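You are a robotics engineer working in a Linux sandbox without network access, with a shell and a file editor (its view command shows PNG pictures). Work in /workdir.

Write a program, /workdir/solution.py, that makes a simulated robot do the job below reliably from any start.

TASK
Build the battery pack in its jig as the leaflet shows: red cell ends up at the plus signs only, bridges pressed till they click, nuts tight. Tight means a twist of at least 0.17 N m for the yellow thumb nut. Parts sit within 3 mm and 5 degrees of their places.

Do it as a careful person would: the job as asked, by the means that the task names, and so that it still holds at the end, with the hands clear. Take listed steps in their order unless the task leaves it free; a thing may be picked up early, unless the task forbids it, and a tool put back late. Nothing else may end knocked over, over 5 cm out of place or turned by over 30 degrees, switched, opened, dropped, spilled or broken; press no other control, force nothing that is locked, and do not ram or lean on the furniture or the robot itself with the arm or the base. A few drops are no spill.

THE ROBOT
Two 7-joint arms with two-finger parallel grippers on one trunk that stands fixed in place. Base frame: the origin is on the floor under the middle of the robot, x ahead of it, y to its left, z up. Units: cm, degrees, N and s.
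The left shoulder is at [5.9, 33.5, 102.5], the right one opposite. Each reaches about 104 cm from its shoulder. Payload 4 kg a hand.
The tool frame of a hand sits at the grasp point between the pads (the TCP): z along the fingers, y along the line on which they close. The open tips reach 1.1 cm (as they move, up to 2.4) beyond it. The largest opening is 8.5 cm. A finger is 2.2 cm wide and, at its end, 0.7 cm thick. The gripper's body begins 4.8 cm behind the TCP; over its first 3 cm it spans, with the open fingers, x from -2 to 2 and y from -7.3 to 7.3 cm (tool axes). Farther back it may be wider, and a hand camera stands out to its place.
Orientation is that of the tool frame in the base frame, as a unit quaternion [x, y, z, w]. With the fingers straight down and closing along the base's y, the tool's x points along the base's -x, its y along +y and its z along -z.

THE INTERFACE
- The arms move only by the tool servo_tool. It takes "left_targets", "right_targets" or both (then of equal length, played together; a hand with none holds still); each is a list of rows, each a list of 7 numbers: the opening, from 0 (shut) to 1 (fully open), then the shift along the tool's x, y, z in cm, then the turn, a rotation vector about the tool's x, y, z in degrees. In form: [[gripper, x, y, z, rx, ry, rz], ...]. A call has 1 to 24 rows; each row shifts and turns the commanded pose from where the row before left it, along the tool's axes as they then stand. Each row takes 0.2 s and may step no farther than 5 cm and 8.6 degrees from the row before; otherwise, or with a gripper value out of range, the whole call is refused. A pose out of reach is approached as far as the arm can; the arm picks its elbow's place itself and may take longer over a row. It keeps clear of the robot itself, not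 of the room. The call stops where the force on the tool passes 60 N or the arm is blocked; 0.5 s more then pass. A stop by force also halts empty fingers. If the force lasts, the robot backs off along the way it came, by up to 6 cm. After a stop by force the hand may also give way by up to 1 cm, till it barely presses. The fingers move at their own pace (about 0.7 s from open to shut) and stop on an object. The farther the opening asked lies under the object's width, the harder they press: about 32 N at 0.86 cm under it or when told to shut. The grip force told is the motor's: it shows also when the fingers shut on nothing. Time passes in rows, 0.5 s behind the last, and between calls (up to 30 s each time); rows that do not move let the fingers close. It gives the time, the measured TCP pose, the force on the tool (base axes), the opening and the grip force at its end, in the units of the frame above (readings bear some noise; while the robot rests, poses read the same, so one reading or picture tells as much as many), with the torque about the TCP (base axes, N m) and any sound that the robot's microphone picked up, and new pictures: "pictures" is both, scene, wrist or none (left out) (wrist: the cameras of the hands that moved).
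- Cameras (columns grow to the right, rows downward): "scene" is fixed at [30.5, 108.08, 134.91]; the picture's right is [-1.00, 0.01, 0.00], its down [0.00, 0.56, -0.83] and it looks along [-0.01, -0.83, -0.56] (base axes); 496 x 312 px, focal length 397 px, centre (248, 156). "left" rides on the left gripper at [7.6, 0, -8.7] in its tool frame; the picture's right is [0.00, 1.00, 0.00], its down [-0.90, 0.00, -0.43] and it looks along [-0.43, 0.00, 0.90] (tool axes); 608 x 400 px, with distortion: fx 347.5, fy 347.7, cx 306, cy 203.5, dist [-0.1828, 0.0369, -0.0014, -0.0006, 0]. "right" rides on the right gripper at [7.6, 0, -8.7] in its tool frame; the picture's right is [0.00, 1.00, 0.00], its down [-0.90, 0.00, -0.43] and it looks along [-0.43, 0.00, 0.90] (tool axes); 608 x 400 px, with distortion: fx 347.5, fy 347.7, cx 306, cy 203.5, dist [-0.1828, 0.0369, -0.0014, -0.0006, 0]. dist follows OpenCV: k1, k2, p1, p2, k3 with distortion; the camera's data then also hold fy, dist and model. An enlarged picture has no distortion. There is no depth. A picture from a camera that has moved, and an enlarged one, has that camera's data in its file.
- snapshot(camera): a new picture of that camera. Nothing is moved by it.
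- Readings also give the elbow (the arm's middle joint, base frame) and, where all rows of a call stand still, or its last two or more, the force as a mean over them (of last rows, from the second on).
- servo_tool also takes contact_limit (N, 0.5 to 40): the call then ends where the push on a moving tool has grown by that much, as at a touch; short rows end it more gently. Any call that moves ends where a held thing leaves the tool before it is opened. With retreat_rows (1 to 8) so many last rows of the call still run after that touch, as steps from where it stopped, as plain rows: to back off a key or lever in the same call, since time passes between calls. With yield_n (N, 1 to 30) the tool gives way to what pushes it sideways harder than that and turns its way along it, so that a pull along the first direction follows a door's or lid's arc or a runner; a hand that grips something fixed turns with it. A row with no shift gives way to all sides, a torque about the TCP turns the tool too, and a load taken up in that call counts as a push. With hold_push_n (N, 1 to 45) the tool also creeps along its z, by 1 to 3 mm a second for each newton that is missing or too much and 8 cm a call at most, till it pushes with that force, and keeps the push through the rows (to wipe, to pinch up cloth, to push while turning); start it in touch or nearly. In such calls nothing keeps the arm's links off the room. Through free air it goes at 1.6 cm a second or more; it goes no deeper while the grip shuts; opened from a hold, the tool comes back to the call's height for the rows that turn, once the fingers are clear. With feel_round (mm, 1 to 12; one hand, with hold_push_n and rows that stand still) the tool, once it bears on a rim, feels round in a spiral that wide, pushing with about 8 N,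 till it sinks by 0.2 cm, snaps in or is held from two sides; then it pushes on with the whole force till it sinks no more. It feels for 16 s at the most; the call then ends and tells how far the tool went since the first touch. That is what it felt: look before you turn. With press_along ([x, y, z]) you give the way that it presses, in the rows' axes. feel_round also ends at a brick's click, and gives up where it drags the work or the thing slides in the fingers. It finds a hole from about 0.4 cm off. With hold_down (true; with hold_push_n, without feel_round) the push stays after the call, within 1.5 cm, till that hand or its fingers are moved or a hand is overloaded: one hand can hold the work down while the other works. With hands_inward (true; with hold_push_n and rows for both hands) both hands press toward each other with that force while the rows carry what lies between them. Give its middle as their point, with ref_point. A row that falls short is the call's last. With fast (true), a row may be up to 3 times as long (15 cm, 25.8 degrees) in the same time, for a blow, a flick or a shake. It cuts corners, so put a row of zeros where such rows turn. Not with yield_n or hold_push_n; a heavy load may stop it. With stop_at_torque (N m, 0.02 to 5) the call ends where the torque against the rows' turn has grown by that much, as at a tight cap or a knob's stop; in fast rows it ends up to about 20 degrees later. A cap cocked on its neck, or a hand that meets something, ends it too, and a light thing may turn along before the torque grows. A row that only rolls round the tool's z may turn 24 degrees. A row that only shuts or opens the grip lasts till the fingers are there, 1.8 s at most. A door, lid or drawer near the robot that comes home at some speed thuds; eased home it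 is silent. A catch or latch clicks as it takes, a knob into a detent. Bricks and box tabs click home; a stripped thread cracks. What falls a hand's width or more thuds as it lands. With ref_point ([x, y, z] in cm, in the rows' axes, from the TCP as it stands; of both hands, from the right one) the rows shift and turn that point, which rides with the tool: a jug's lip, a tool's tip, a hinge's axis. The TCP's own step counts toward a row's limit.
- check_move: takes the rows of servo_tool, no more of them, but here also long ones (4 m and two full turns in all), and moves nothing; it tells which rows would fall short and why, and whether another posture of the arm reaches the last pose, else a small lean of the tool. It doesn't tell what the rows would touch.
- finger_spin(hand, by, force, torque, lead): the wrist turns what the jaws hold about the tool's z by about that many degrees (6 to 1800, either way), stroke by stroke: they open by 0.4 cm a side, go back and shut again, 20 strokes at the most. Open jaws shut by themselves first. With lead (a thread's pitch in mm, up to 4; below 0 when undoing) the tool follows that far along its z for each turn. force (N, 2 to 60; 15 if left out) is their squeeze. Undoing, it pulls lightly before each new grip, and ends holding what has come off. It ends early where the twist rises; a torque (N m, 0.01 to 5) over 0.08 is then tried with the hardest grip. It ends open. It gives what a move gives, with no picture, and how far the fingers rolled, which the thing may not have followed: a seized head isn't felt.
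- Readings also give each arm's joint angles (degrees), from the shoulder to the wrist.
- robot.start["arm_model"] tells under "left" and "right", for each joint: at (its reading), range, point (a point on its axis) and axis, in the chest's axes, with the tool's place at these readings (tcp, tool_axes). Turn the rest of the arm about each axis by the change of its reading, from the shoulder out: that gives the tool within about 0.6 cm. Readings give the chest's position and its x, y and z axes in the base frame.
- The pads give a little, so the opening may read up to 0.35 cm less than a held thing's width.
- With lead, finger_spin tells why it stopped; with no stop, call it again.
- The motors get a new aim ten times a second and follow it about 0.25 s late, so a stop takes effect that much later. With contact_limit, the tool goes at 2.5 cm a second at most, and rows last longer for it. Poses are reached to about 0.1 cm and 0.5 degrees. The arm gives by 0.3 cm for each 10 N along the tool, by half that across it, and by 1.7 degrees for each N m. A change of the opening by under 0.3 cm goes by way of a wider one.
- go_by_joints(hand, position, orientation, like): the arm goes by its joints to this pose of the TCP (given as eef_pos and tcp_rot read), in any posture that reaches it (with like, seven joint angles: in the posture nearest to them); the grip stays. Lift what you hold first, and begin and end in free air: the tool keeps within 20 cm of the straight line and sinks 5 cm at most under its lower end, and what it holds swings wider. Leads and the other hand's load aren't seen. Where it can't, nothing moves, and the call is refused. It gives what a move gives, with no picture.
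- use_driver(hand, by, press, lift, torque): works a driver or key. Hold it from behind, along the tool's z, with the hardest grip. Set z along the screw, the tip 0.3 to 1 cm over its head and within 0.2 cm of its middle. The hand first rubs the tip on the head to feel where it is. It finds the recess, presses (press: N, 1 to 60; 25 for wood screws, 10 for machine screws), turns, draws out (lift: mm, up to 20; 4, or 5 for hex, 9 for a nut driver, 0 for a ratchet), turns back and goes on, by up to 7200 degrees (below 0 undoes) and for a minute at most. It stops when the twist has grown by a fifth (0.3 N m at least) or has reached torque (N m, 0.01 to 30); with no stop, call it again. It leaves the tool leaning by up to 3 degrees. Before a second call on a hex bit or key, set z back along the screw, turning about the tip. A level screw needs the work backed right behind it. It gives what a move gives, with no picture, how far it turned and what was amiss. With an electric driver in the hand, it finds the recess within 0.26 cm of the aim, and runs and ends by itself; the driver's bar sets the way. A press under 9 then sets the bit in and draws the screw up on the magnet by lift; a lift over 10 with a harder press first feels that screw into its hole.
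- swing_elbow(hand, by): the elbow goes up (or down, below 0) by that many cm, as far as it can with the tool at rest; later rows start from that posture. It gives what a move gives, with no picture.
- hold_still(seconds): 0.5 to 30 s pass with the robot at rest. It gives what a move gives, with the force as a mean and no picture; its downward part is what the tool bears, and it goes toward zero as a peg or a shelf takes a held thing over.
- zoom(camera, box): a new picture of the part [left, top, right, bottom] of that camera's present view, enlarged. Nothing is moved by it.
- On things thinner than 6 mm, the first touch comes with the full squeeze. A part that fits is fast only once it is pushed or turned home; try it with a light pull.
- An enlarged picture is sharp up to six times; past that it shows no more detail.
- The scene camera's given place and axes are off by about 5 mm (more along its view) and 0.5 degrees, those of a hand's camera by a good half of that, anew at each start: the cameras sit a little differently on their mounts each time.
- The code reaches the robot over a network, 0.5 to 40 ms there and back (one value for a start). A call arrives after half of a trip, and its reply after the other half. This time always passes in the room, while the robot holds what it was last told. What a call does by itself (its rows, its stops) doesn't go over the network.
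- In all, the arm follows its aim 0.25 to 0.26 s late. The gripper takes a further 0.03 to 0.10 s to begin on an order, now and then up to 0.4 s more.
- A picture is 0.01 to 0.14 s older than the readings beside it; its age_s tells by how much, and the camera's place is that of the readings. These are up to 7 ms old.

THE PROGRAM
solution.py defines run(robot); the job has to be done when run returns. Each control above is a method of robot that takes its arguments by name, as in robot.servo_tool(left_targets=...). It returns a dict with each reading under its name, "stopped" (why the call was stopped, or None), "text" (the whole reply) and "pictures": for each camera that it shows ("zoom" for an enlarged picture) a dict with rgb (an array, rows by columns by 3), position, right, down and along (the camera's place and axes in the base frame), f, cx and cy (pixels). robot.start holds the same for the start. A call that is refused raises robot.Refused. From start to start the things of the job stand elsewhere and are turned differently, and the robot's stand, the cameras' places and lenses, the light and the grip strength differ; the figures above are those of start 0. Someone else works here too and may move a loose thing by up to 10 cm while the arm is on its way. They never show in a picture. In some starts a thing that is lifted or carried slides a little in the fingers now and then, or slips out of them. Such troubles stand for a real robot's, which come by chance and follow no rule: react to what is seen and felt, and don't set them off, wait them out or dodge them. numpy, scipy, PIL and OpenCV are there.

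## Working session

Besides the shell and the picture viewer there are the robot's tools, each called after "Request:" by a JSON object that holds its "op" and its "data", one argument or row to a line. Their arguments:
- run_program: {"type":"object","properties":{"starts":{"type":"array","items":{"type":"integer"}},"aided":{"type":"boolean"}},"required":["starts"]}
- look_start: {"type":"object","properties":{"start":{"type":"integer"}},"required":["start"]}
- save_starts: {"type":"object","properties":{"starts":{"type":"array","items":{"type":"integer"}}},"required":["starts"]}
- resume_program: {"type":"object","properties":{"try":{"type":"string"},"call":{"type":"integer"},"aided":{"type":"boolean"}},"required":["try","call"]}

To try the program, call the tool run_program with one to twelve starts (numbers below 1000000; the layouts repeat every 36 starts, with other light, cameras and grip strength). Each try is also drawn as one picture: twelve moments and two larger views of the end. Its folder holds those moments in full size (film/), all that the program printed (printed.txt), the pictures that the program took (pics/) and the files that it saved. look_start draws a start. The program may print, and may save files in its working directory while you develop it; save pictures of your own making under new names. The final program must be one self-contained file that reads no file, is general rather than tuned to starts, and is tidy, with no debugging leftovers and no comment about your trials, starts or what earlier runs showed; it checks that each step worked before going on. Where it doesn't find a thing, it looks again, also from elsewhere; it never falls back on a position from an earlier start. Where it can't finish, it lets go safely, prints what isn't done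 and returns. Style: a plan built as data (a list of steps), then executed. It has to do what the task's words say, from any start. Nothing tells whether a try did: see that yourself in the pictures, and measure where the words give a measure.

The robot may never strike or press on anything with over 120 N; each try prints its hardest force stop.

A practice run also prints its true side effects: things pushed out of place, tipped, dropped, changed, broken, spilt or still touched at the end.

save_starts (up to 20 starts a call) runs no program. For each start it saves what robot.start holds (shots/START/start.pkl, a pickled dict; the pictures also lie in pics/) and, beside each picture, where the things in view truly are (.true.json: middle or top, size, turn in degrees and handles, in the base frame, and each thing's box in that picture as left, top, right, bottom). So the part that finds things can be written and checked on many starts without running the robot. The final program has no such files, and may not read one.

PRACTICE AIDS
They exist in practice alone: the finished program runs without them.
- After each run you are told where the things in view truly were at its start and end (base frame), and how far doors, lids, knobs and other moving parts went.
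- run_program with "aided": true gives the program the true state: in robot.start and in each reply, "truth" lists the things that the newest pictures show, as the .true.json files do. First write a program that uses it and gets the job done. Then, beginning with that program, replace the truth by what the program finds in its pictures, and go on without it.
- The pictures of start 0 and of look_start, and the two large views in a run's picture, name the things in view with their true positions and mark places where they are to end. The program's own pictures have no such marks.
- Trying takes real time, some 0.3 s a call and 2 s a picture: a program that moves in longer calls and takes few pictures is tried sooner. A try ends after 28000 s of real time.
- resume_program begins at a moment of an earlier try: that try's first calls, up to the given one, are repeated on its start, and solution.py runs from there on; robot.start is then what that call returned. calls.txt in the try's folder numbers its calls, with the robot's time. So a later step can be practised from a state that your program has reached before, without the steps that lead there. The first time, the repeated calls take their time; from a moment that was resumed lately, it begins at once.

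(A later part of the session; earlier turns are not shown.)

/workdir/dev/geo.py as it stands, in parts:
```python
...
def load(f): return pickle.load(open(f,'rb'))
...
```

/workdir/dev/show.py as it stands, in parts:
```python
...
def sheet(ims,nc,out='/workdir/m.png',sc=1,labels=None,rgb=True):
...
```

```bash
cd /workdir; cat solution.py | head -120; echo ======; cat dev/truth.py dev/show.py dev/mont.py; echo =====; cat dev/xlib.py | head -150
```

```text
import sys,time,pickle; sys.path.insert(0,'/workdir/dev')
from sol import *
import truth
def run(robot):
    t0=time.time()
    A={s:Arm(robot,s) for s in('left','right')}
    b=[t for t in robot.start['truth'] if t['name']=='pack base'][0]
    L=robot.start['left_eef_pos']
    s=min(range(36),key=lambda s:np.linalg.norm(np.array(truth.start(s)['left_eef_pos'])-L))
    T=truth.things(s); data=[]; tp=0
    def snap(a,tag,box=None):
        nonlocal tp
        t=time.time()
        r=robot.snapshot(camera=a.side) if box is None else robot.zoom(camera=a.side,box=box)
        p=list(r['pictures'].values())[0]; p.update(tag=tag,side=a.side,tool=a.tool,q=a.read('joint angles'),gap=a.gap,aim=a.aim); data.append(p); tp+=time.time()-t
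    def go(a,*c,**k):
        try: a.go(*c,**k)
        except Trouble as e: print(e,[l for l in a.readings['text'].split('\n') if 'row' in l],a.read('joint angles'),a.roll(c[-1]))
    B=np.array([*b['centre'][:2],77.7])
    park={'left':pose((30,50,112),tool_turn(-10)),'right':pose((30,-50,112),tool_turn(10))}
    for side,y in(('right',-1),('left',1)):
        a=A[side]
        go(a,pose((38,22*y,120),tool_turn(10*y))); snap(a,'over')
        park[side]=pose((30,48*y,112),tool_turn(70*y))
        go(a,park[side]); snap(a,'park')
    for side,y in(('right',-1),('left',1)):
        a=A[side]; az=heading(B-a.shoulder)
        for rel,pitch in((45,0),(110,0),(180,15),(250,0),(315,0)):
            V=a.viewpoint(B,az+rel*y,30,pitch)
            for k in range(12):
                if a.reaches(V): break
                V=turned(V,-4*bearing(az+90),B)
            else: continue
            go(a,V); snap(a,'base'); snap(a,'basez',[154,103,458,303])
        n=0
        for t in T:
            if t['name'] in('purple cell','link bridge') and side=='left' or t['name'] in('cell spacer','pack hood','yellow thumb nut') and side=='right':
                c=np.array([*t['centre'][:2],t['foot_top_z'][1]]); az=heading(c-a.shoulder)
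                yaw=az+(200 if t['size'][0]<3 else (t['yaw']-az-90)%180+90)
                V=a.within_reach(pose(c+UP*(9 if 'cell'in t['name'] and t['size'][0]<3 else 14),tool_turn(yaw)))
                if not a.reaches(V): continue
                n+=1
                if t['name']=='purple cell' and n%2==0 and n>2: continue
                go(a,V,gap=4.5 if t['size'][0]<5 else 6); snap(a,t['name'])
        go(a,a.within_reach(shifted(a.aim,UP*12)),park[side],gap=8.5)
    pickle.dump(dict(pics=data,truth=T,start=robot.start,s=s),open('data.pkl','wb'))
    print('real',round(time.time()-t0),'pics',len(data),round(tp),time.ctime(t0))
======
import json,pickle,numpy as np
def things(s):
    names={}
    for c in ['scene','left','right']:
        for x in json.load(open(f'/workdir/shots/{s%36}/pics/000_{c}.true.json'))['things']:
            names[(x['name'],tuple(x['centre']))]=x
    return list(names.values())
def start(s): return pickle.load(open(f'/workdir/shots/{s}/start.pkl','rb'))
import cv2,numpy as np
def sheet(ims,nc,out='/workdir/m.png',sc=1,labels=None,rgb=True):
    h=max(i.shape[0] for i in ims);w=max(i.shape[1] for i in ims);res=[]
    for k,i in enumerate(ims):
        if i.ndim==2: i=np.dstack([i]*3)
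        a=np.zeros((h,w,3),np.uint8);a[:i.shape[0],:i.shape[1]]=i[:,:,::-1] if rgb else i
        a=cv2.resize(a,None,fx=sc,fy=sc,interpolation=cv2.INTER_AREA if sc<1 else cv2.INTER_CUBIC)
        if labels: cv2.putText(a,str(labels[k]),(3,12),0,0.45,(0,255,255),1)
        res.append(a)
    while len(res)%nc: res.append(np.zeros_like(res[0]))
    cv2.imwrite(out,np.vstack([np.hstack(res[i:i+nc]) for i in range(0,len(res),nc)]))
import sys,cv2,numpy as np
out=sys.argv[1];nc=int(sys.argv[2]);sc=float(sys.argv[3])
ims=[cv2.imread(f) for f in sys.argv[4:]]
h=max(i.shape[0] for i in ims);w=max(i.shape[1] for i in ims)
res=[]
for f,i in zip(sys.argv[4:],ims):
    a=np.zeros((h,w,3),np.uint8);a[:i.shape[0],:i.shape[1]]=i
    a=cv2.resize(a,None,fx=sc,fy=sc,interpolation=cv2.INTER_AREA if sc<1 else cv2.INTER_CUBIC)
    cv2.putText(a,'/'.join(f.split('/')[-2:])[:-4],(3,12),0,0.4,(0,255,255),1);res.append(a)
while len(res)%nc: res.append(np.zeros_like(res[0]))
cv2.imwrite(out,np.vstack([np.hstack(res[i:i+nc]) for i in range(0,len(res),nc)]))
=====
import numpy as np, os, sys, time, pickle, json
from scipy.spatial.transform import Rotation as Rot, Slerp
from PIL import Image
np.set_printoptions(precision=2,suppress=True,linewidth=200)
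def down(yaw,tilt=0.0):
    """yaw 0: closing along base y, camera toward -x. tilt>0: fingers point forward (away from camera side)"""
    return (Rot.from_euler('z',yaw,degrees=True)*Rot.from_euler('y',180-tilt,degrees=True)).as_matrix()
class X:
    def __init__(s,robot):
        s.r=robot; s.last=dict(robot.start); s.g={h:min(1,robot.start[h+'_finger_gap']/8.5) for h in('left','right')}; s.n=0
    def upd(s,r):
        s.last.update(r); return r
    def pose(s,h):
        return np.array(s.last[h+'_eef_pos'],float),Rot.from_quat(s.last[h+'_tcp_rot']).as_matrix()
    def rows(s,h,p1,R1=None,g=None,step=4.5,ang=8.0,fr=None):
        p0,R0=fr or s.pose(h)
        if R1 is None: R1=R0
        if g is None: g=s.g[h]
        rv=Rot.from_matrix(R0.T@R1).as_rotvec(degrees=True)
        d=np.array(p1,float)-p0
        n=max(1,int(np.ceil(max(np.linalg.norm(d)/step,np.linalg.norm(rv)/ang))))
        out=[];R=R0
        for i in range(n):
            out.append([g,*(R.T@d/n),*(rv/n)])
            R=R@Rot.from_rotvec(rv/n,degrees=True).as_matrix()
        return [[float(x) for x in r] for r in out]
    def servo(s,h,rows,**k):
        for i in range(0,len(rows),24):
            r=s.upd(s.r.servo_tool(**{h+'_targets':rows[i:i+24]},**k))
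            s.g[h]=rows[-1][0]
            if r['stopped']: break
        return r
    def show(s,h,tag,r=None):
        L=s.last;p,R=s.pose(h)
        if not getattr(s,"quiet",0): print(f"{tag}: t={L['t']} p={p} z={R[:,2]*57.3} yaw={np.degrees(np.arctan2(-R[0,1],R[1,1])):.1f} F={L[h+'_ft_force']} T={L[h+'_torque']} gap={L[h+'_finger_gap']} gf={L[h+'_finger_force']} q={L[h+'_joint angles']} stop={L['stopped']}")
        if r is not None:
            ex=[l for l in r['text'].split('\n') if not l.startswith(('left_','right_','t:','chest'))]
            if ex: print('    ',' | '.join(ex))
    def go(s,h,p,R=None,g=None,step=4.5,tag='go',**k):
        r=s.servo(h,s.rows(h,p,R,g,step),**k); s.show(h,tag+str(np.array(p,float)),r); return r
    def grip(s,h,g,**k):
        r=s.servo(h,[[g,0,0,0,0,0,0]],**k); s.show(h,f'grip {g}',r); return r
    def save(s,name,p):
        Image.fromarray(p['rgb']).save(name+'.png'); pickle.dump(p,open(name+'.pkl','wb'))
    def snap(s,cam,name):
        r=s.r.snapshot(camera=cam); p=r['pictures'][cam]; p['truth']=r.get('truth'); s.save(name,p); return p
    def zoom(s,cam,box,name):
        r=s.r.zoom(camera=cam,box=[int(b) for b in box]); p=r['pictures']['zoom']; p['truth']=r.get('truth'); s.save(name,p); return p
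CAM=np.array([7.6,0,-8.7])
def view_pose(target,yaw,dist,tilt=-25.5):
    R=down(yaw,tilt); along=R@np.array([-0.43,0,0.903])
    return np.array(target)-dist*along-R@CAM,R
def extra(r):
    return ' | '.join(l for l in r['text'].split('\n') if not l.startswith(('left_','right_','t:','chest','left joints','right joints')))
class Y(X):
    def sh(s,h,tag,r=None):
        L=s.last;p,R=s.pose(h)
        print(tag,L['t'],L[h+'_eef_pos'],'F',L[h+'_ft_force'],'T',L[h+'_torque'],L[h+'_finger_gap'],L[h+'_finger_force'],extra(r)[:260] if r else '')
    def mv(s,h,p,R=None,g=None,step=4.5,**k):
        r=s.servo(h,s.rows(h,p,R,g,step),**k)
        if extra(r) and not k: s.sh(h,'!!',r)
        return r
    def fine(s,h,p,R,g=None):
        p=np.array(p,float)
        for dz in (1.2,0.6,0): s.mv(h,p+[0,0,dz],R,g)
    def pick(s,h,p,R,g,up):
        p=np.array(p,float)
        s.mv(h,[p[0],p[1],up],R,g); s.mv(h,p+[0,0,3],R); s.fine(h,p,R)
        r=s.servo(h,[[0,0,0,0,0,0,0]]); s.sh(h,'shut',r)
        s.mv(h,[p[0],p[1],up],R)
    def tr(s,cam,name,filt):
        p=s.snap(cam,name); print('   TRUTH',[(t['centre'],t['yaw'],t['tilt'],t['foot_top_z']) for t in p['truth'] if t['name']==filt and abs(t['centre'][0]-50.5)<2.5 and abs(t['centre'][1]+3.5)<10])
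```

View /workdir/layouts.png

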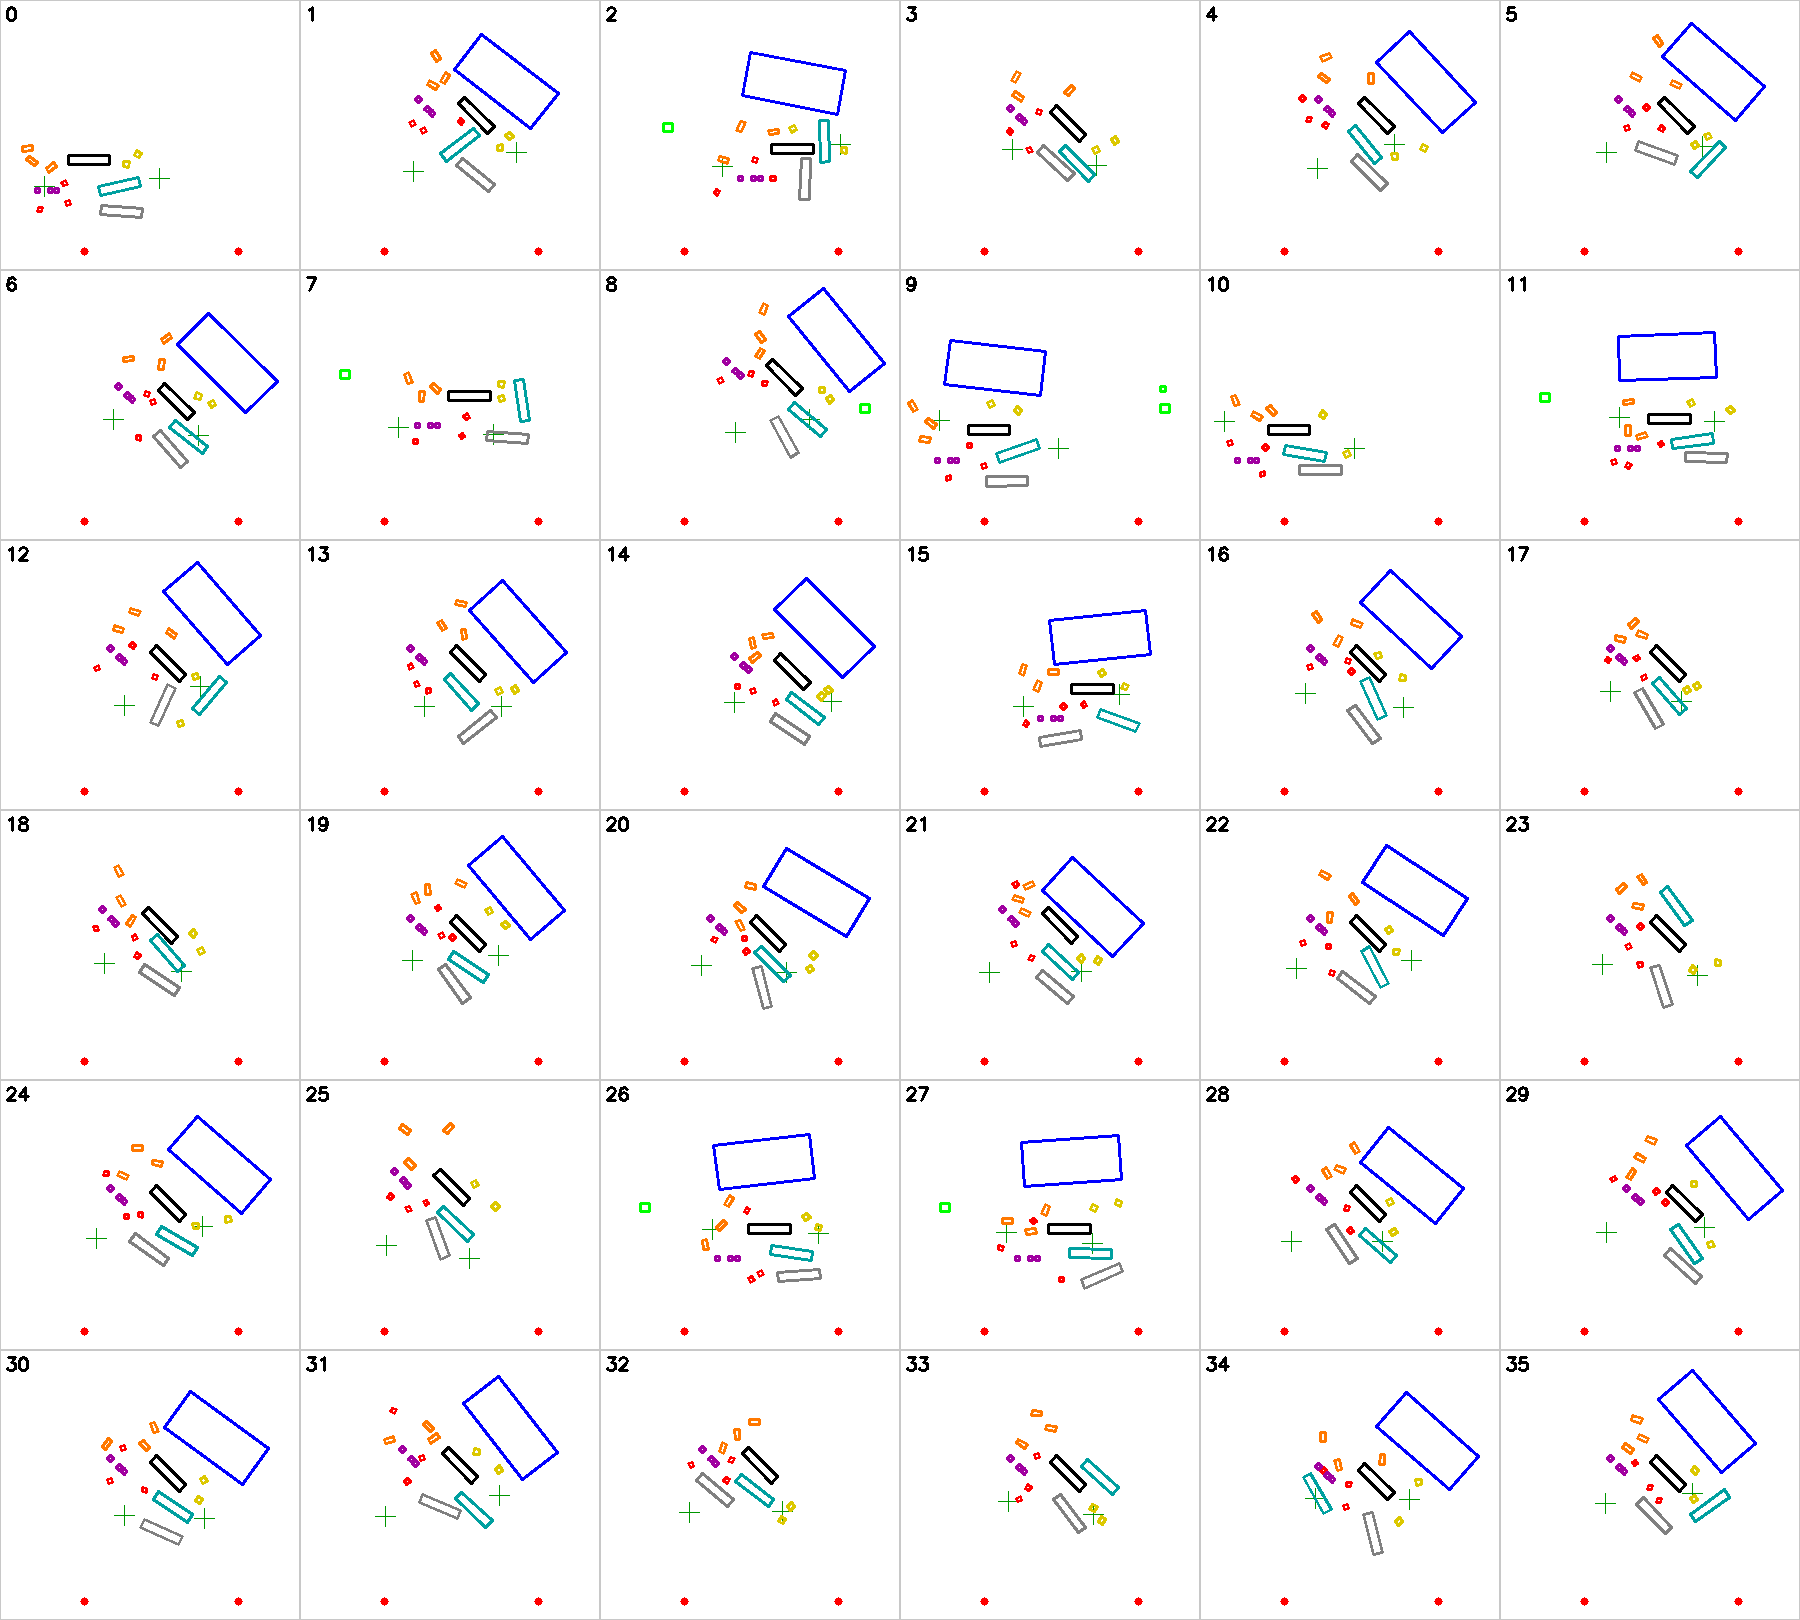

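View /workdir/start0/pics/000_scene.png

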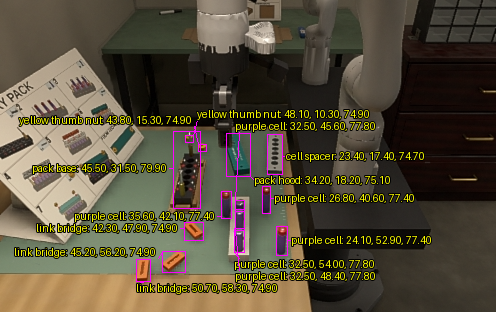

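```bash
cd /workdir; cat > /tmp/a.py <<'E'
import sys,pickle; sys.path.insert(0,'dev')
from show import *
d=pickle.load(open('runs/012_start5/data.pkl','rb'))
P=d['pics']
print([(i,p['tag'],p['side']) for i,p in enumerate(P)])
for t in d['truth']: print(t)
sel=[p for p in P if p['tag'] not in('base','basez','park')][:12]
sheet([p['rgb'] for p in sel],3,labels=[p['tag']+p['side'] for p in sel])
E
python3 /tmp/a.py
```

```text
[(0, 'over', 'right'), (1, 'park', 'right'), (2, 'over', 'left'), (3, 'park', 'left'), (4, 'base', 'right'), (5, 'basez', 'right'), (6, 'base', 'right'), (7, 'basez', 'right'), (8, 'base', 'right'), (9, 'basez', 'right'), (10, 'base', 'right'), (11, 'basez', 'right'), (12, 'base', 'right'), (13, 'basez', 'right'), (14, 'cell spacer', 'right'), (15, 'pack hood', 'right'), (16, 'yellow thumb nut', 'right'), (17, 'yellow thumb nut', 'right'), (18, 'base', 'left'), (19, 'basez', 'left'), (20, 'base', 'left'), (21, 'basez', 'left'), (22, 'base', 'left'), (23, 'basez', 'left'), (24, 'base', 'left'), (25, 'basez', 'left'), (26, 'base', 'left'), (27, 'basez', 'left'), (28, 'purple cell', 'left'), (29, 'purple cell', 'left'), (30, 'purple cell', 'left'), (31, 'purple cell', 'left'), (32, 'link bridge', 'left'), (33, 'link bridge', 'left'), (34, 'link bridge', 'left')]
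{'name': 'purple cell', 'centre': [68.6, 6.4, 77.4], 'size': [1.8, 1.8, 6.5], 'yaw': 131.0, 'tilt': 0, 'foot_top_z': [74.2, 80.7], 'box': [477, 243, 515, 285]}
{'name': 'purple cell', 'centre': [71.8, 18.7, 77.8], 'size': [1.8, 1.8, 6.5], 'yaw': -135.0, 'tilt': 180, 'foot_top_z': [74.6, 81.1], 'box': [553, 268, 588, 300]}
{'name': 'purple cell', 'centre': [59.3, -0.1, 77.4], 'size': [1.8, 1.8, 6.5], 'yaw': -35.0, 'tilt': 0, 'foot_top_z': [74.2, 80.7], 'box': [446, 177, 482, 215]}
{'name': 'purple cell', 'centre': [67.8, 14.8, 77.8], 'size': [1.8, 1.8, 6.5], 'yaw': -135.0, 'tilt': 180, 'foot_top_z': [74.6, 81.1], 'box': [539, 248, 574, 277]}
{'name': 'purple cell', 'centre': [59.6, 15.0, 77.4], 'size': [1.8, 1.8, 6.5], 'yaw': -68.0, 'tilt': 0, 'foot_top_z': [74.2, 80.7], 'box': [551, 181, 595, 216]}
{'name': 'purple cell', 'centre': [65.8, 12.8, 77.8], 'size': [1.8, 1.8, 6.5], 'yaw': -135.0, 'tilt': 180, 'foot_top_z': [74.6, 81.1], 'box': [532, 230, 567, 265]}
{'name': 'cell spacer', 'centre': [48.7, 2.2, 74.7], 'size': [18.0, 4.0, 1.0], 'yaw': 71.0, 'tilt': 0, 'foot_top_z': [74.2, 75.2], 'box': [406, 46, 558, 144]}
{'name': 'pack hood', 'centre': [45.9, -20.4, 75.1], 'size': [18.0, 4.0, 1.8], 'yaw': -43.0, 'tilt': 0, 'foot_top_z': [74.2, 76.0], 'box': [207, -17, 360, 144]}
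{'name': 'link bridge', 'centre': [81.8, 11.1, 74.9], 'size': [4.3, 2.0, 1.5], 'yaw': -120.0, 'tilt': 0, 'foot_top_z': [74.2, 75.7]}
{'name': 'link bridge', 'centre': [78.4, -6.3, 74.9], 'size': [4.3, 2.0, 1.5], 'yaw': 67.0, 'tilt': 0, 'foot_top_z': [74.2, 75.7], 'box': [370, 300, 404, 323]}
{'name': 'link bridge', 'centre': [97.5, 1.5, 74.8], 'size': [4.3, 2.0, 1.5], 'yaw': -144.0, 'tilt': 3, 'foot_top_z': [74.0, 75.7], 'box': [407, 379, 428, 399]}
{'name': 'yellow thumb nut', 'centre': [52.3, -14.6, 74.9], 'size': [2.3, 2.3, 1.4], 'yaw': 37.0, 'tilt': 0, 'foot_top_z': [74.2, 75.6], 'box': [324, 115, 347, 139]}
{'name': 'yellow thumb nut', 'centre': [55.9, -20.3, 74.9], 'size': [2.3, 2.3, 1.4], 'yaw': 21.0, 'tilt': 0, 'foot_top_z': [74.2, 75.6], 'box': [273, 148, 294, 170]}
{'name': 'pack base', 'centre': [65.1, -6.4, 79.9], 'size': [18.0, 4.0, 10.3], 'yaw': -135.0, 'tilt': 0, 'foot_top_z': [74.8, 85.1], 'box': [338, 170, 447, 286]}
{'name': 'leaflet', 'centre': [84.1, -22.5, 87.5], 'size': [42.0, 19.3, 26.5], 'yaw': -131.0, 'tilt': 0, 'foot_top_z': [74.2, 100.7], 'box': [126, 214, 417, 433]}
```

View /workdir/m.png

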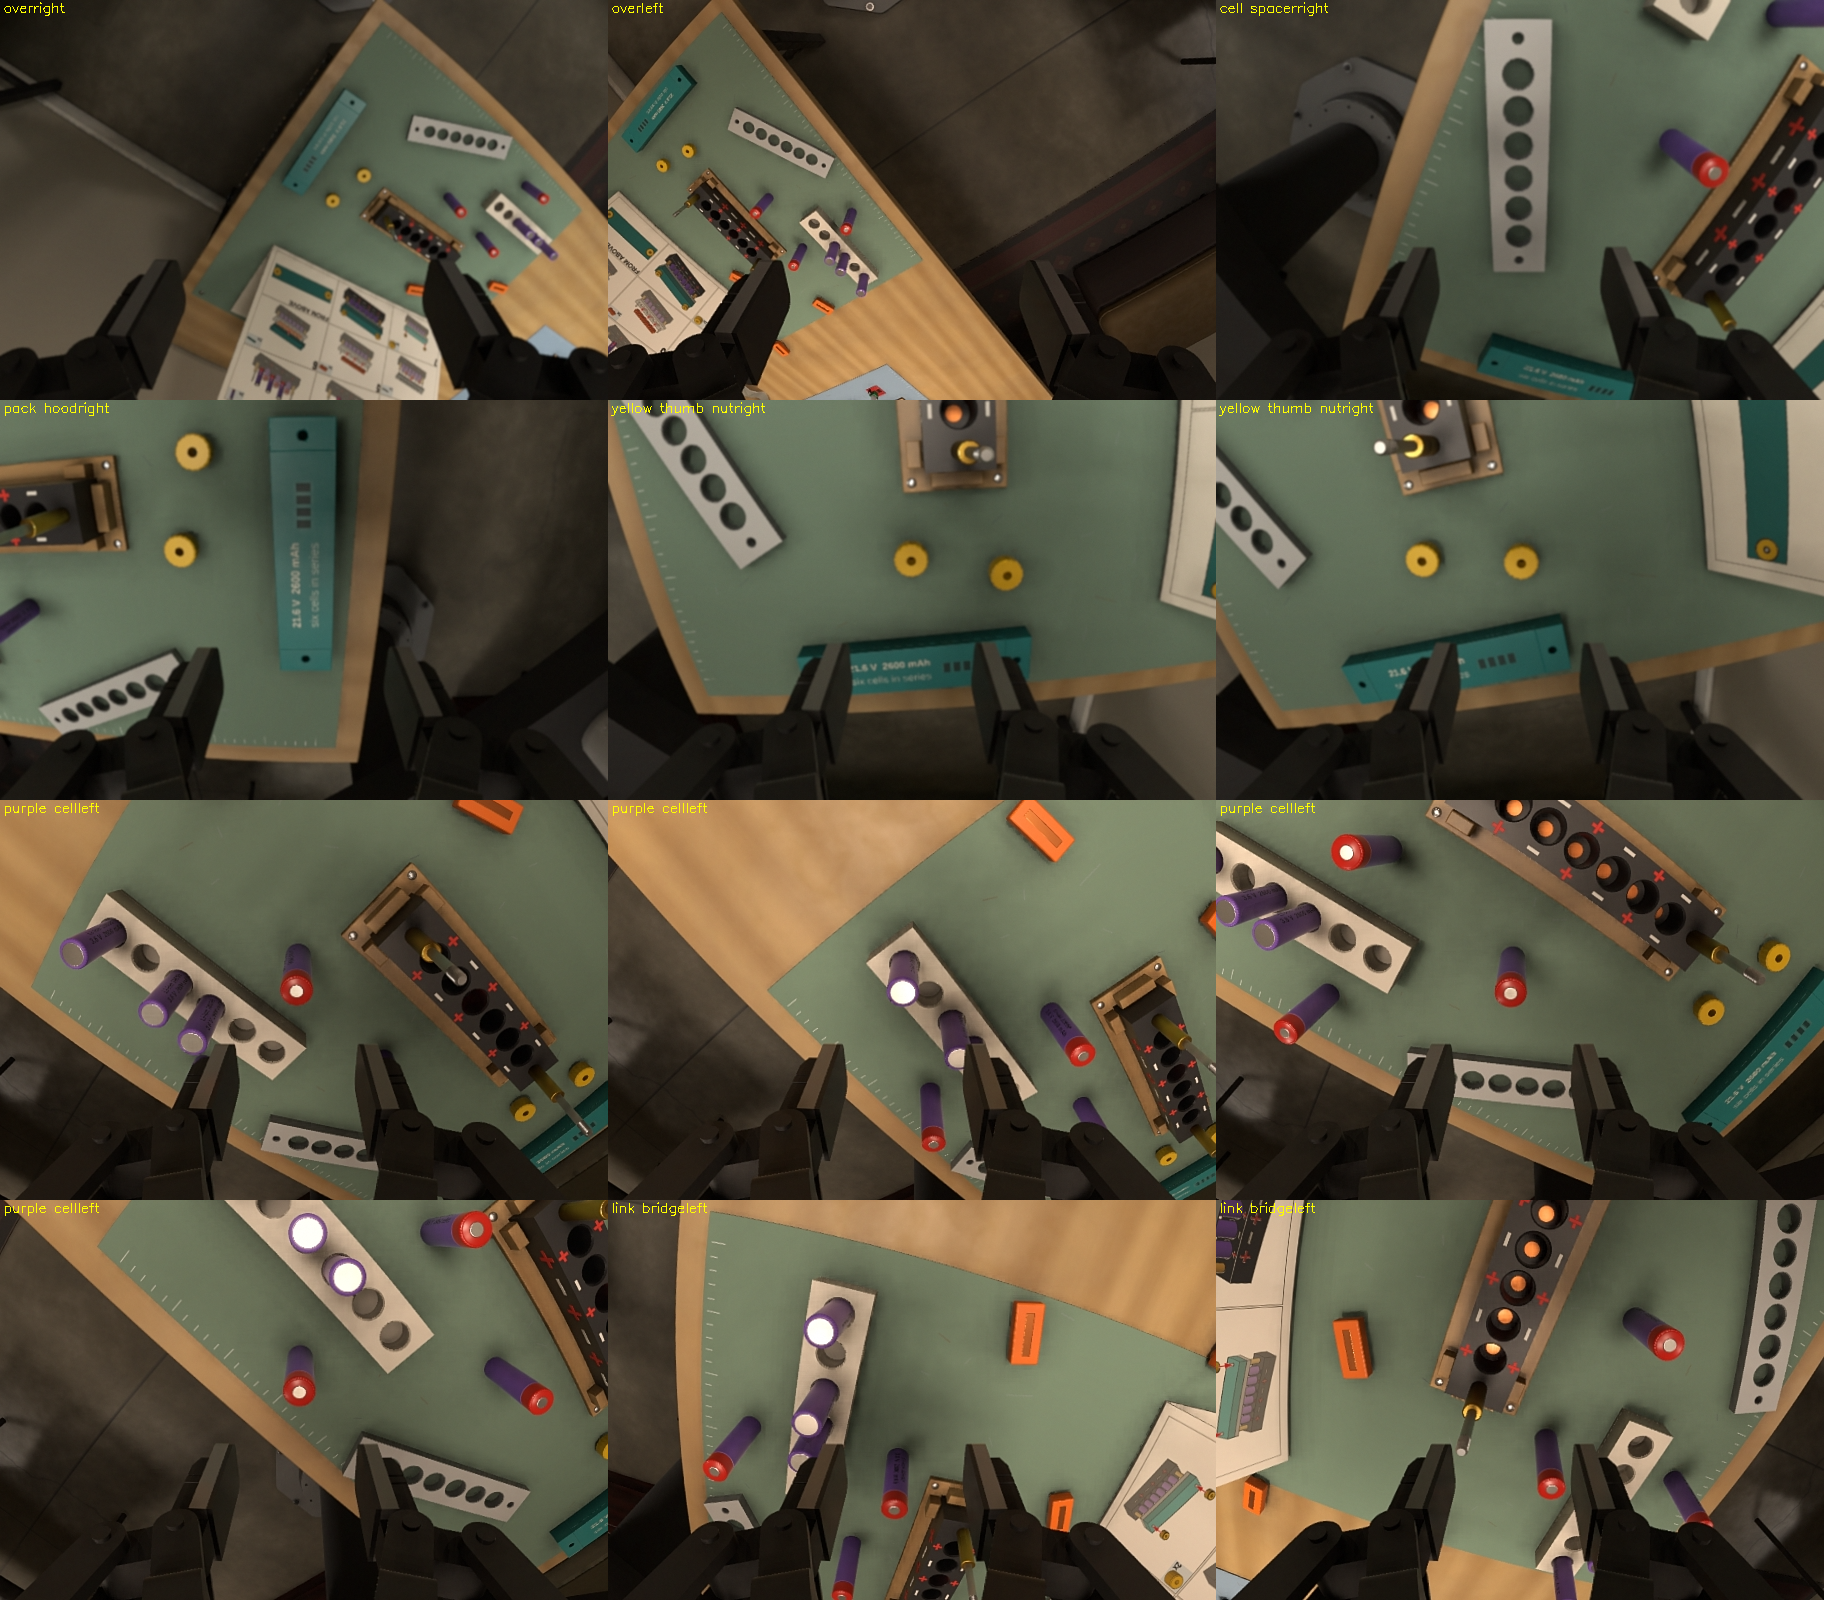

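```bash
cd /workdir; ls runs/008_start11/*.pkl runs/009_start11/*.pkl runs/010_start11/*.pkl runs/011_start11/*.pkl runs/007_start11/*.pkl | xargs -n1 basename | tr '\n' ' '; python3 dev/mont.py m.png 3 0.9 runs/008_start11/held0.png runs/008_start11/over3.png runs/009_start11/sp_*.png runs/010_start11/hood_*.png 2>&1 | tail -1; ls runs/008_start11 | head -40
```

```text
bridge.pkl cell.pkl hand_a.pkl hand_b.pkl hand_c.pkl hood.pkl nut.pkl rack.pkl spacer.pkl after.pkl held.pkl ins.pkl over.pkl cells.pkl sp_after.pkl sp_held.pkl sp_in.pkl sp_in2.pkl sp_over.pkl br_after.pkl br_held.pkl br_in0.pkl br_in1.pkl br_in2.pkl br_p0.pkl br_p1.pkl br_p2.pkl hood_after.pkl hood_in.pkl hood_in2.pkl hood_over.pkl nut_held.pkl nut_in0.pkl nut_in1.pkl nut_s00.pkl nut_s01.pkl nut_s02.pkl nut_s03.pkl nut_s04.pkl nut_s05.pkl nut_s06.pkl nut_s10.pkl AttributeError: 'NoneType' object has no attribute 'shape'
after.pkl
after.png
calls.txt
film
film.png
held.pkl
held.png
ins.pkl
ins.png
over.pkl
over.png
pics
printed.txt
solution.py
```

```bash
cd /workdir; python3 dev/mont.py m.png 3 1 runs/008_start11/{held,over,after}.png runs/009_start11/sp_{held,over,after}.png runs/010_start11/{br_held,br_p1,br_after,hood_over,hood_after}.png runs/011_start11/nut_held.png
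```

```text
(no output)
```

View /workdir/m.png

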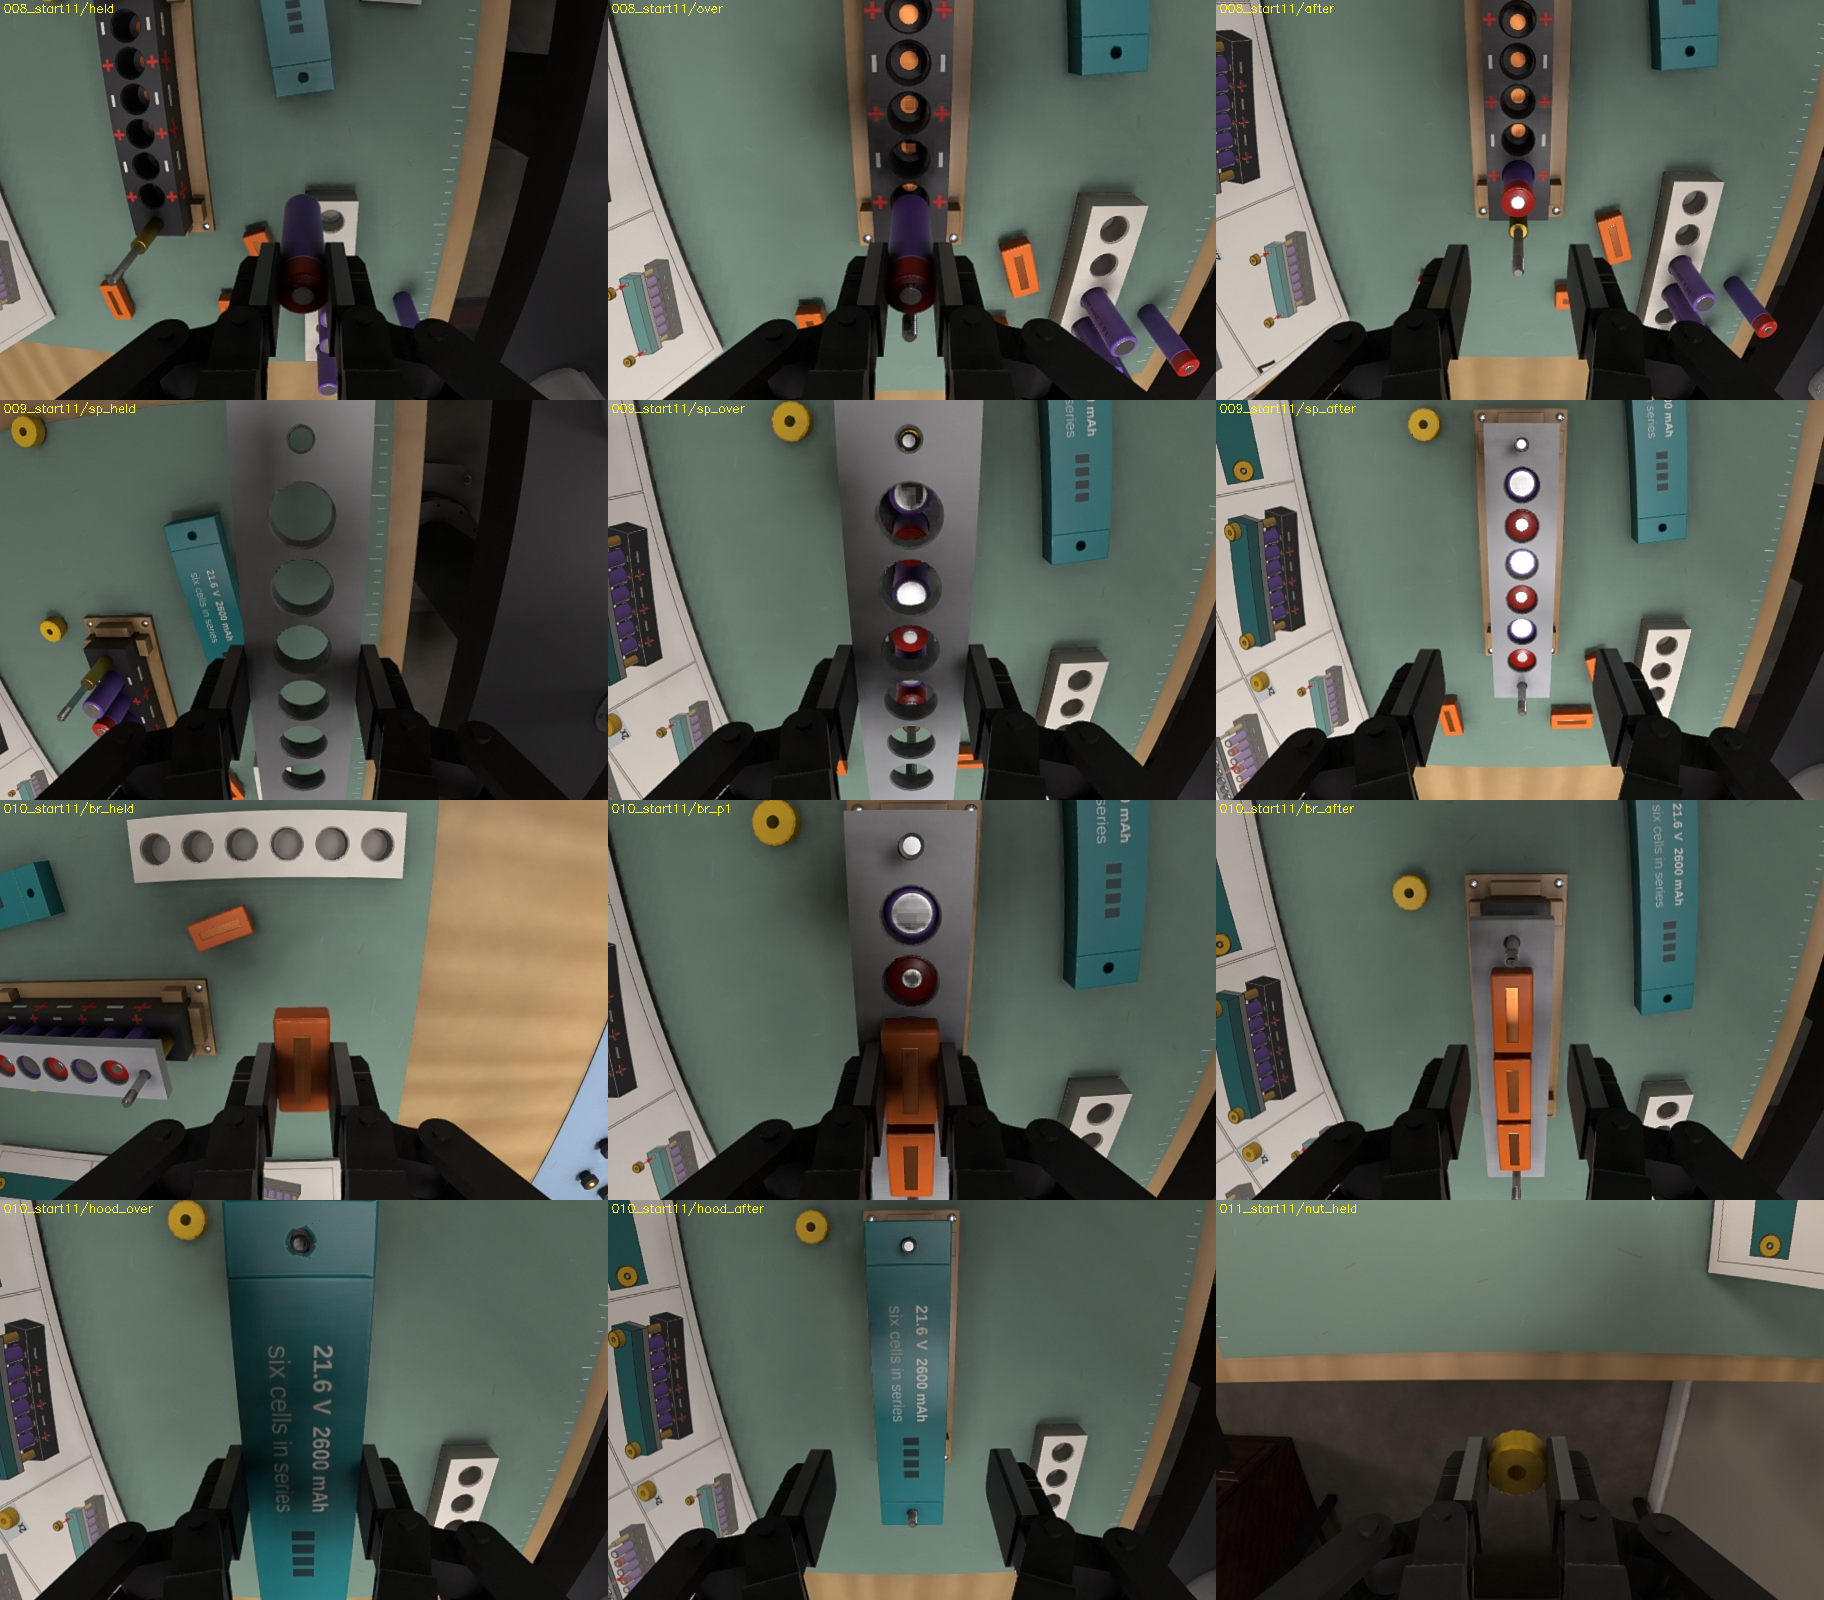

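```bash
cd /workdir; python3 dev/mont.py m.png 3 1 runs/007_start11/{cell,rack,bridge,nut,hood,spacer}.png; python3 - <<'E'
import pickle
for n in ['cell','bridge','nut']:
    p=pickle.load(open(f'/workdir/runs/007_start11/{n}.pkl','rb')); print({k:v for k,v in p.items() if k not in('rgb','truth')})
E
```

```text
{'position': array([11.38,  0.24, 96.69]), 'right': array([2.e-03, 1.e+00, 4.e-04]), 'down': array([ 0.5673, -0.0015,  0.8236]), 'along': array([ 0.8236, -0.0014, -0.5673]), 'f': 833.9, 'cx': 303.7, 'cy': 199.2, 'age_s': 0.04}
{'position': array([13.52,  8.39, 91.84]), 'right': array([-1.0e-04,  1.0e+00,  2.4e-03]), 'down': array([ 0.4955, -0.0021,  0.8686]), 'along': array([ 0.8686,  0.0013, -0.4955]), 'f': 1212.0, 'cx': 303.7, 'cy': 199.7, 'age_s': 0.032}
{'position': array([ 37.77, -12.97, 102.74]), 'right': array([ 0.0034,  1.    , -0.0024]), 'down': array([ 0.8178, -0.0014,  0.5756]), 'along': array([ 0.5756, -0.0039, -0.8178]), 'f': 1709.6, 'cx': 303.9, 'cy': 200.6, 'age_s': 0.032}
```

View /workdir/m.png

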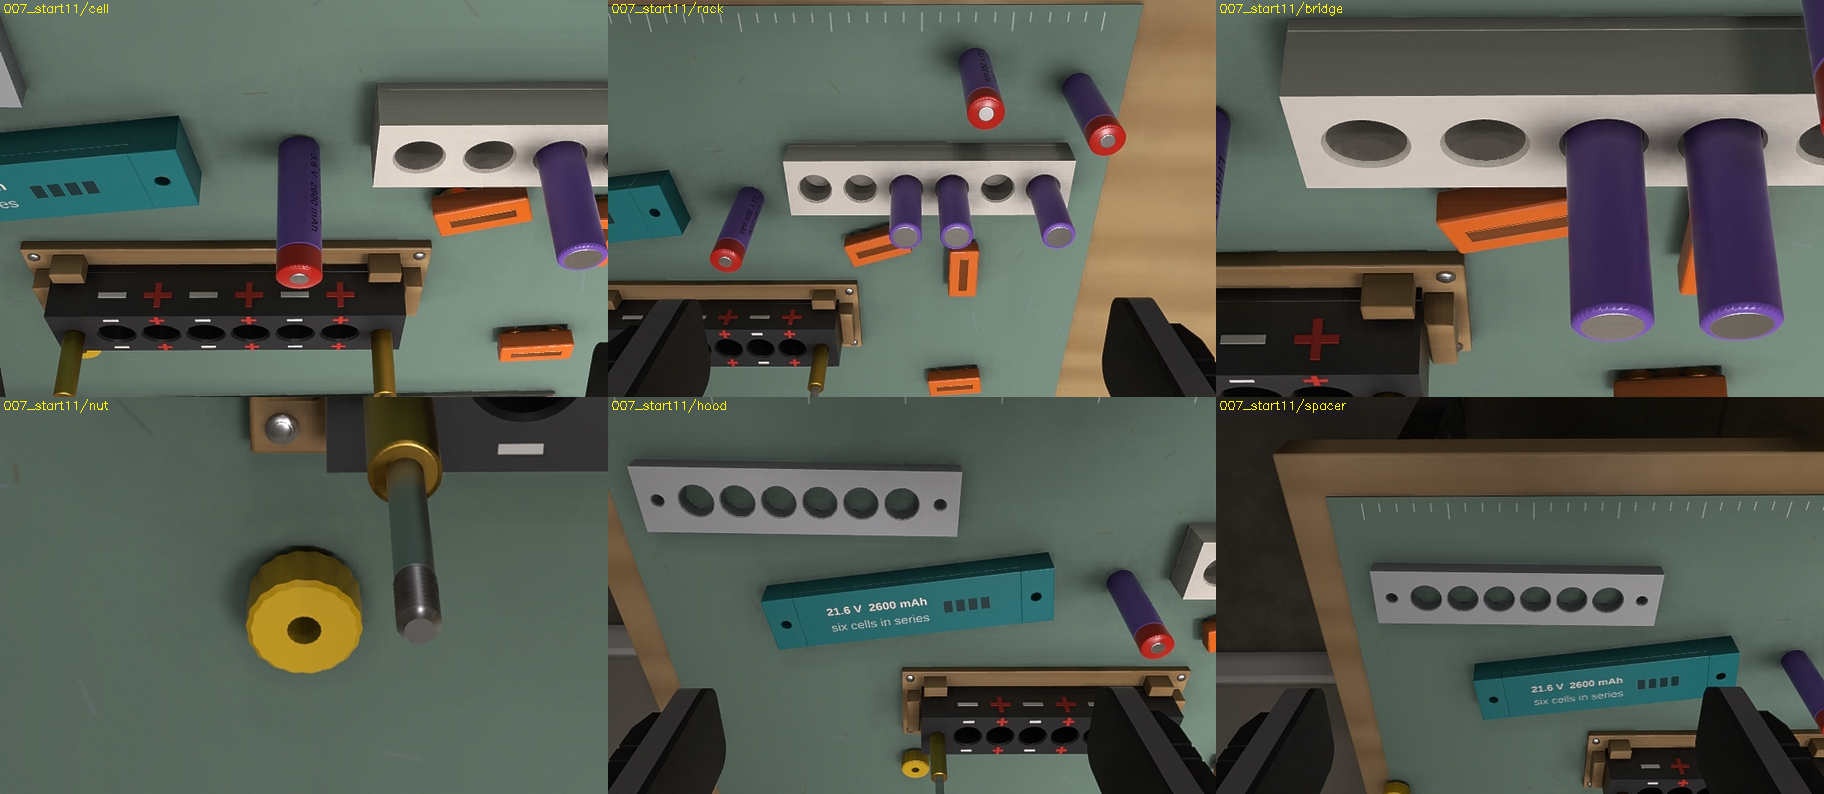

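```bash
cd /workdir; grep -n "hand_" -B6 runs/007_start11/solution.py | head -40; head -c 1500 runs/007_start11/printed.txt; python3 dev/mont.py m.png 3 1 runs/007_start11/hand_{a,b,c}.png
```

```text
10-        x.servo('left',x.rows('left',p,R))
11-        w=(200-box)*0.8;x.zoom('left',[306-w*1.5,203-w,306+w*1.5,203+w],nm)
12-    # hands look at each other
13-    x.go('left',[45,25,112],down(0))
14-    x.go('right',[45,-12,100],down(0))
15-    x.go('left',[45,18,112],down(-90,55))
16:    x.snap('left','hand_a')
17-    x.go('right',[45,-12,100],down(80))
18:    x.snap('left','hand_b')
19-    x.grip('right',0.25)
20:    x.snap('left','hand_c')
go[ 40. -40. 108.]: t=1.7 p=[ 39.91 -40.01 107.98] z=[  0.11   0.11 -57.3 ] yaw=0.0 F=[0.4, 0.1, 0.7] T=[0.0, 0.0, -0.02] gap=8.51 gf=0.0 q=[-72.6, 23.6, -86.1, 93.5, 23.5, 85.1, 164.8] stop=None
     right joints allow a turn about the tool's z of: [360.0, -50.0]
go[ 45.  25. 112.]: t=16.7 p=[ 44.82  25.16 112.08] z=[ -0.11  -0.23 -57.3 ] yaw=-0.1 F=[-0.8, -0.1, 0.3] T=[0.0, 0.03, 0.0] gap=8.52 gf=0.1 q=[-25.4, 17.3, -51.2, 78.8, 13.2, 90.1, 155.7] stop=None
     left joints allow a turn about the tool's z of: [60.0, -340.0]
go[ 45. -12. 100.]: t=19.4 p=[ 45.14 -12.    99.93] z=[  0.11   0.11 -57.3 ] yaw=0.0 F=[0.1, -0.2, 0.2] T=[-0.03, 0.01, 0.01] gap=8.51 gf=0.1 q=[-10.1, 34.1, -63.4, 88.2, 31.0, 76.9, 123.5] stop=None
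     right joints allow a turn about the tool's z of: [330.0, -80.0]
go[ 45.  18. 112.]: t=22.8 p=[ 45.12  18.16 111.88] z=[  1.97 -45.99 -34.12] yaw=-86.3 F=[0.0, 0.0, -1.1] T=[0.05, -0.01, 0.03] gap=8.52 gf=0.1 q=[-17.7, 94.6, -171.7, 99.5, 74.3, 117.3, 175.0] stop=None
     left hand out of reach, approached as far as the arm can: row 13 (row 13: joint 6, 7 at its end (1 is at the shoulder); short by 0.3 cm and 4.0 degrees) | left joints allow a turn about the tool's z of: [0.0, -360.0]
go[ 45. -12. 100.]: t=26.4 p=[ 44.85 -11.97 100.06] z=[ -0.09  -0.07 -57.3 ] yaw=80.0 F=[0.1, 0.4, 0.0] T=[0.02, 0.02, -0.03] gap=8.51 gf=0.1 q=[-11.5, 63.8, -107.4, 88.2, 63.1, 106.5, 175.3] stop=None
     right joints allow a turn about the tool's z of: [360.0, 0.0]
grip
```

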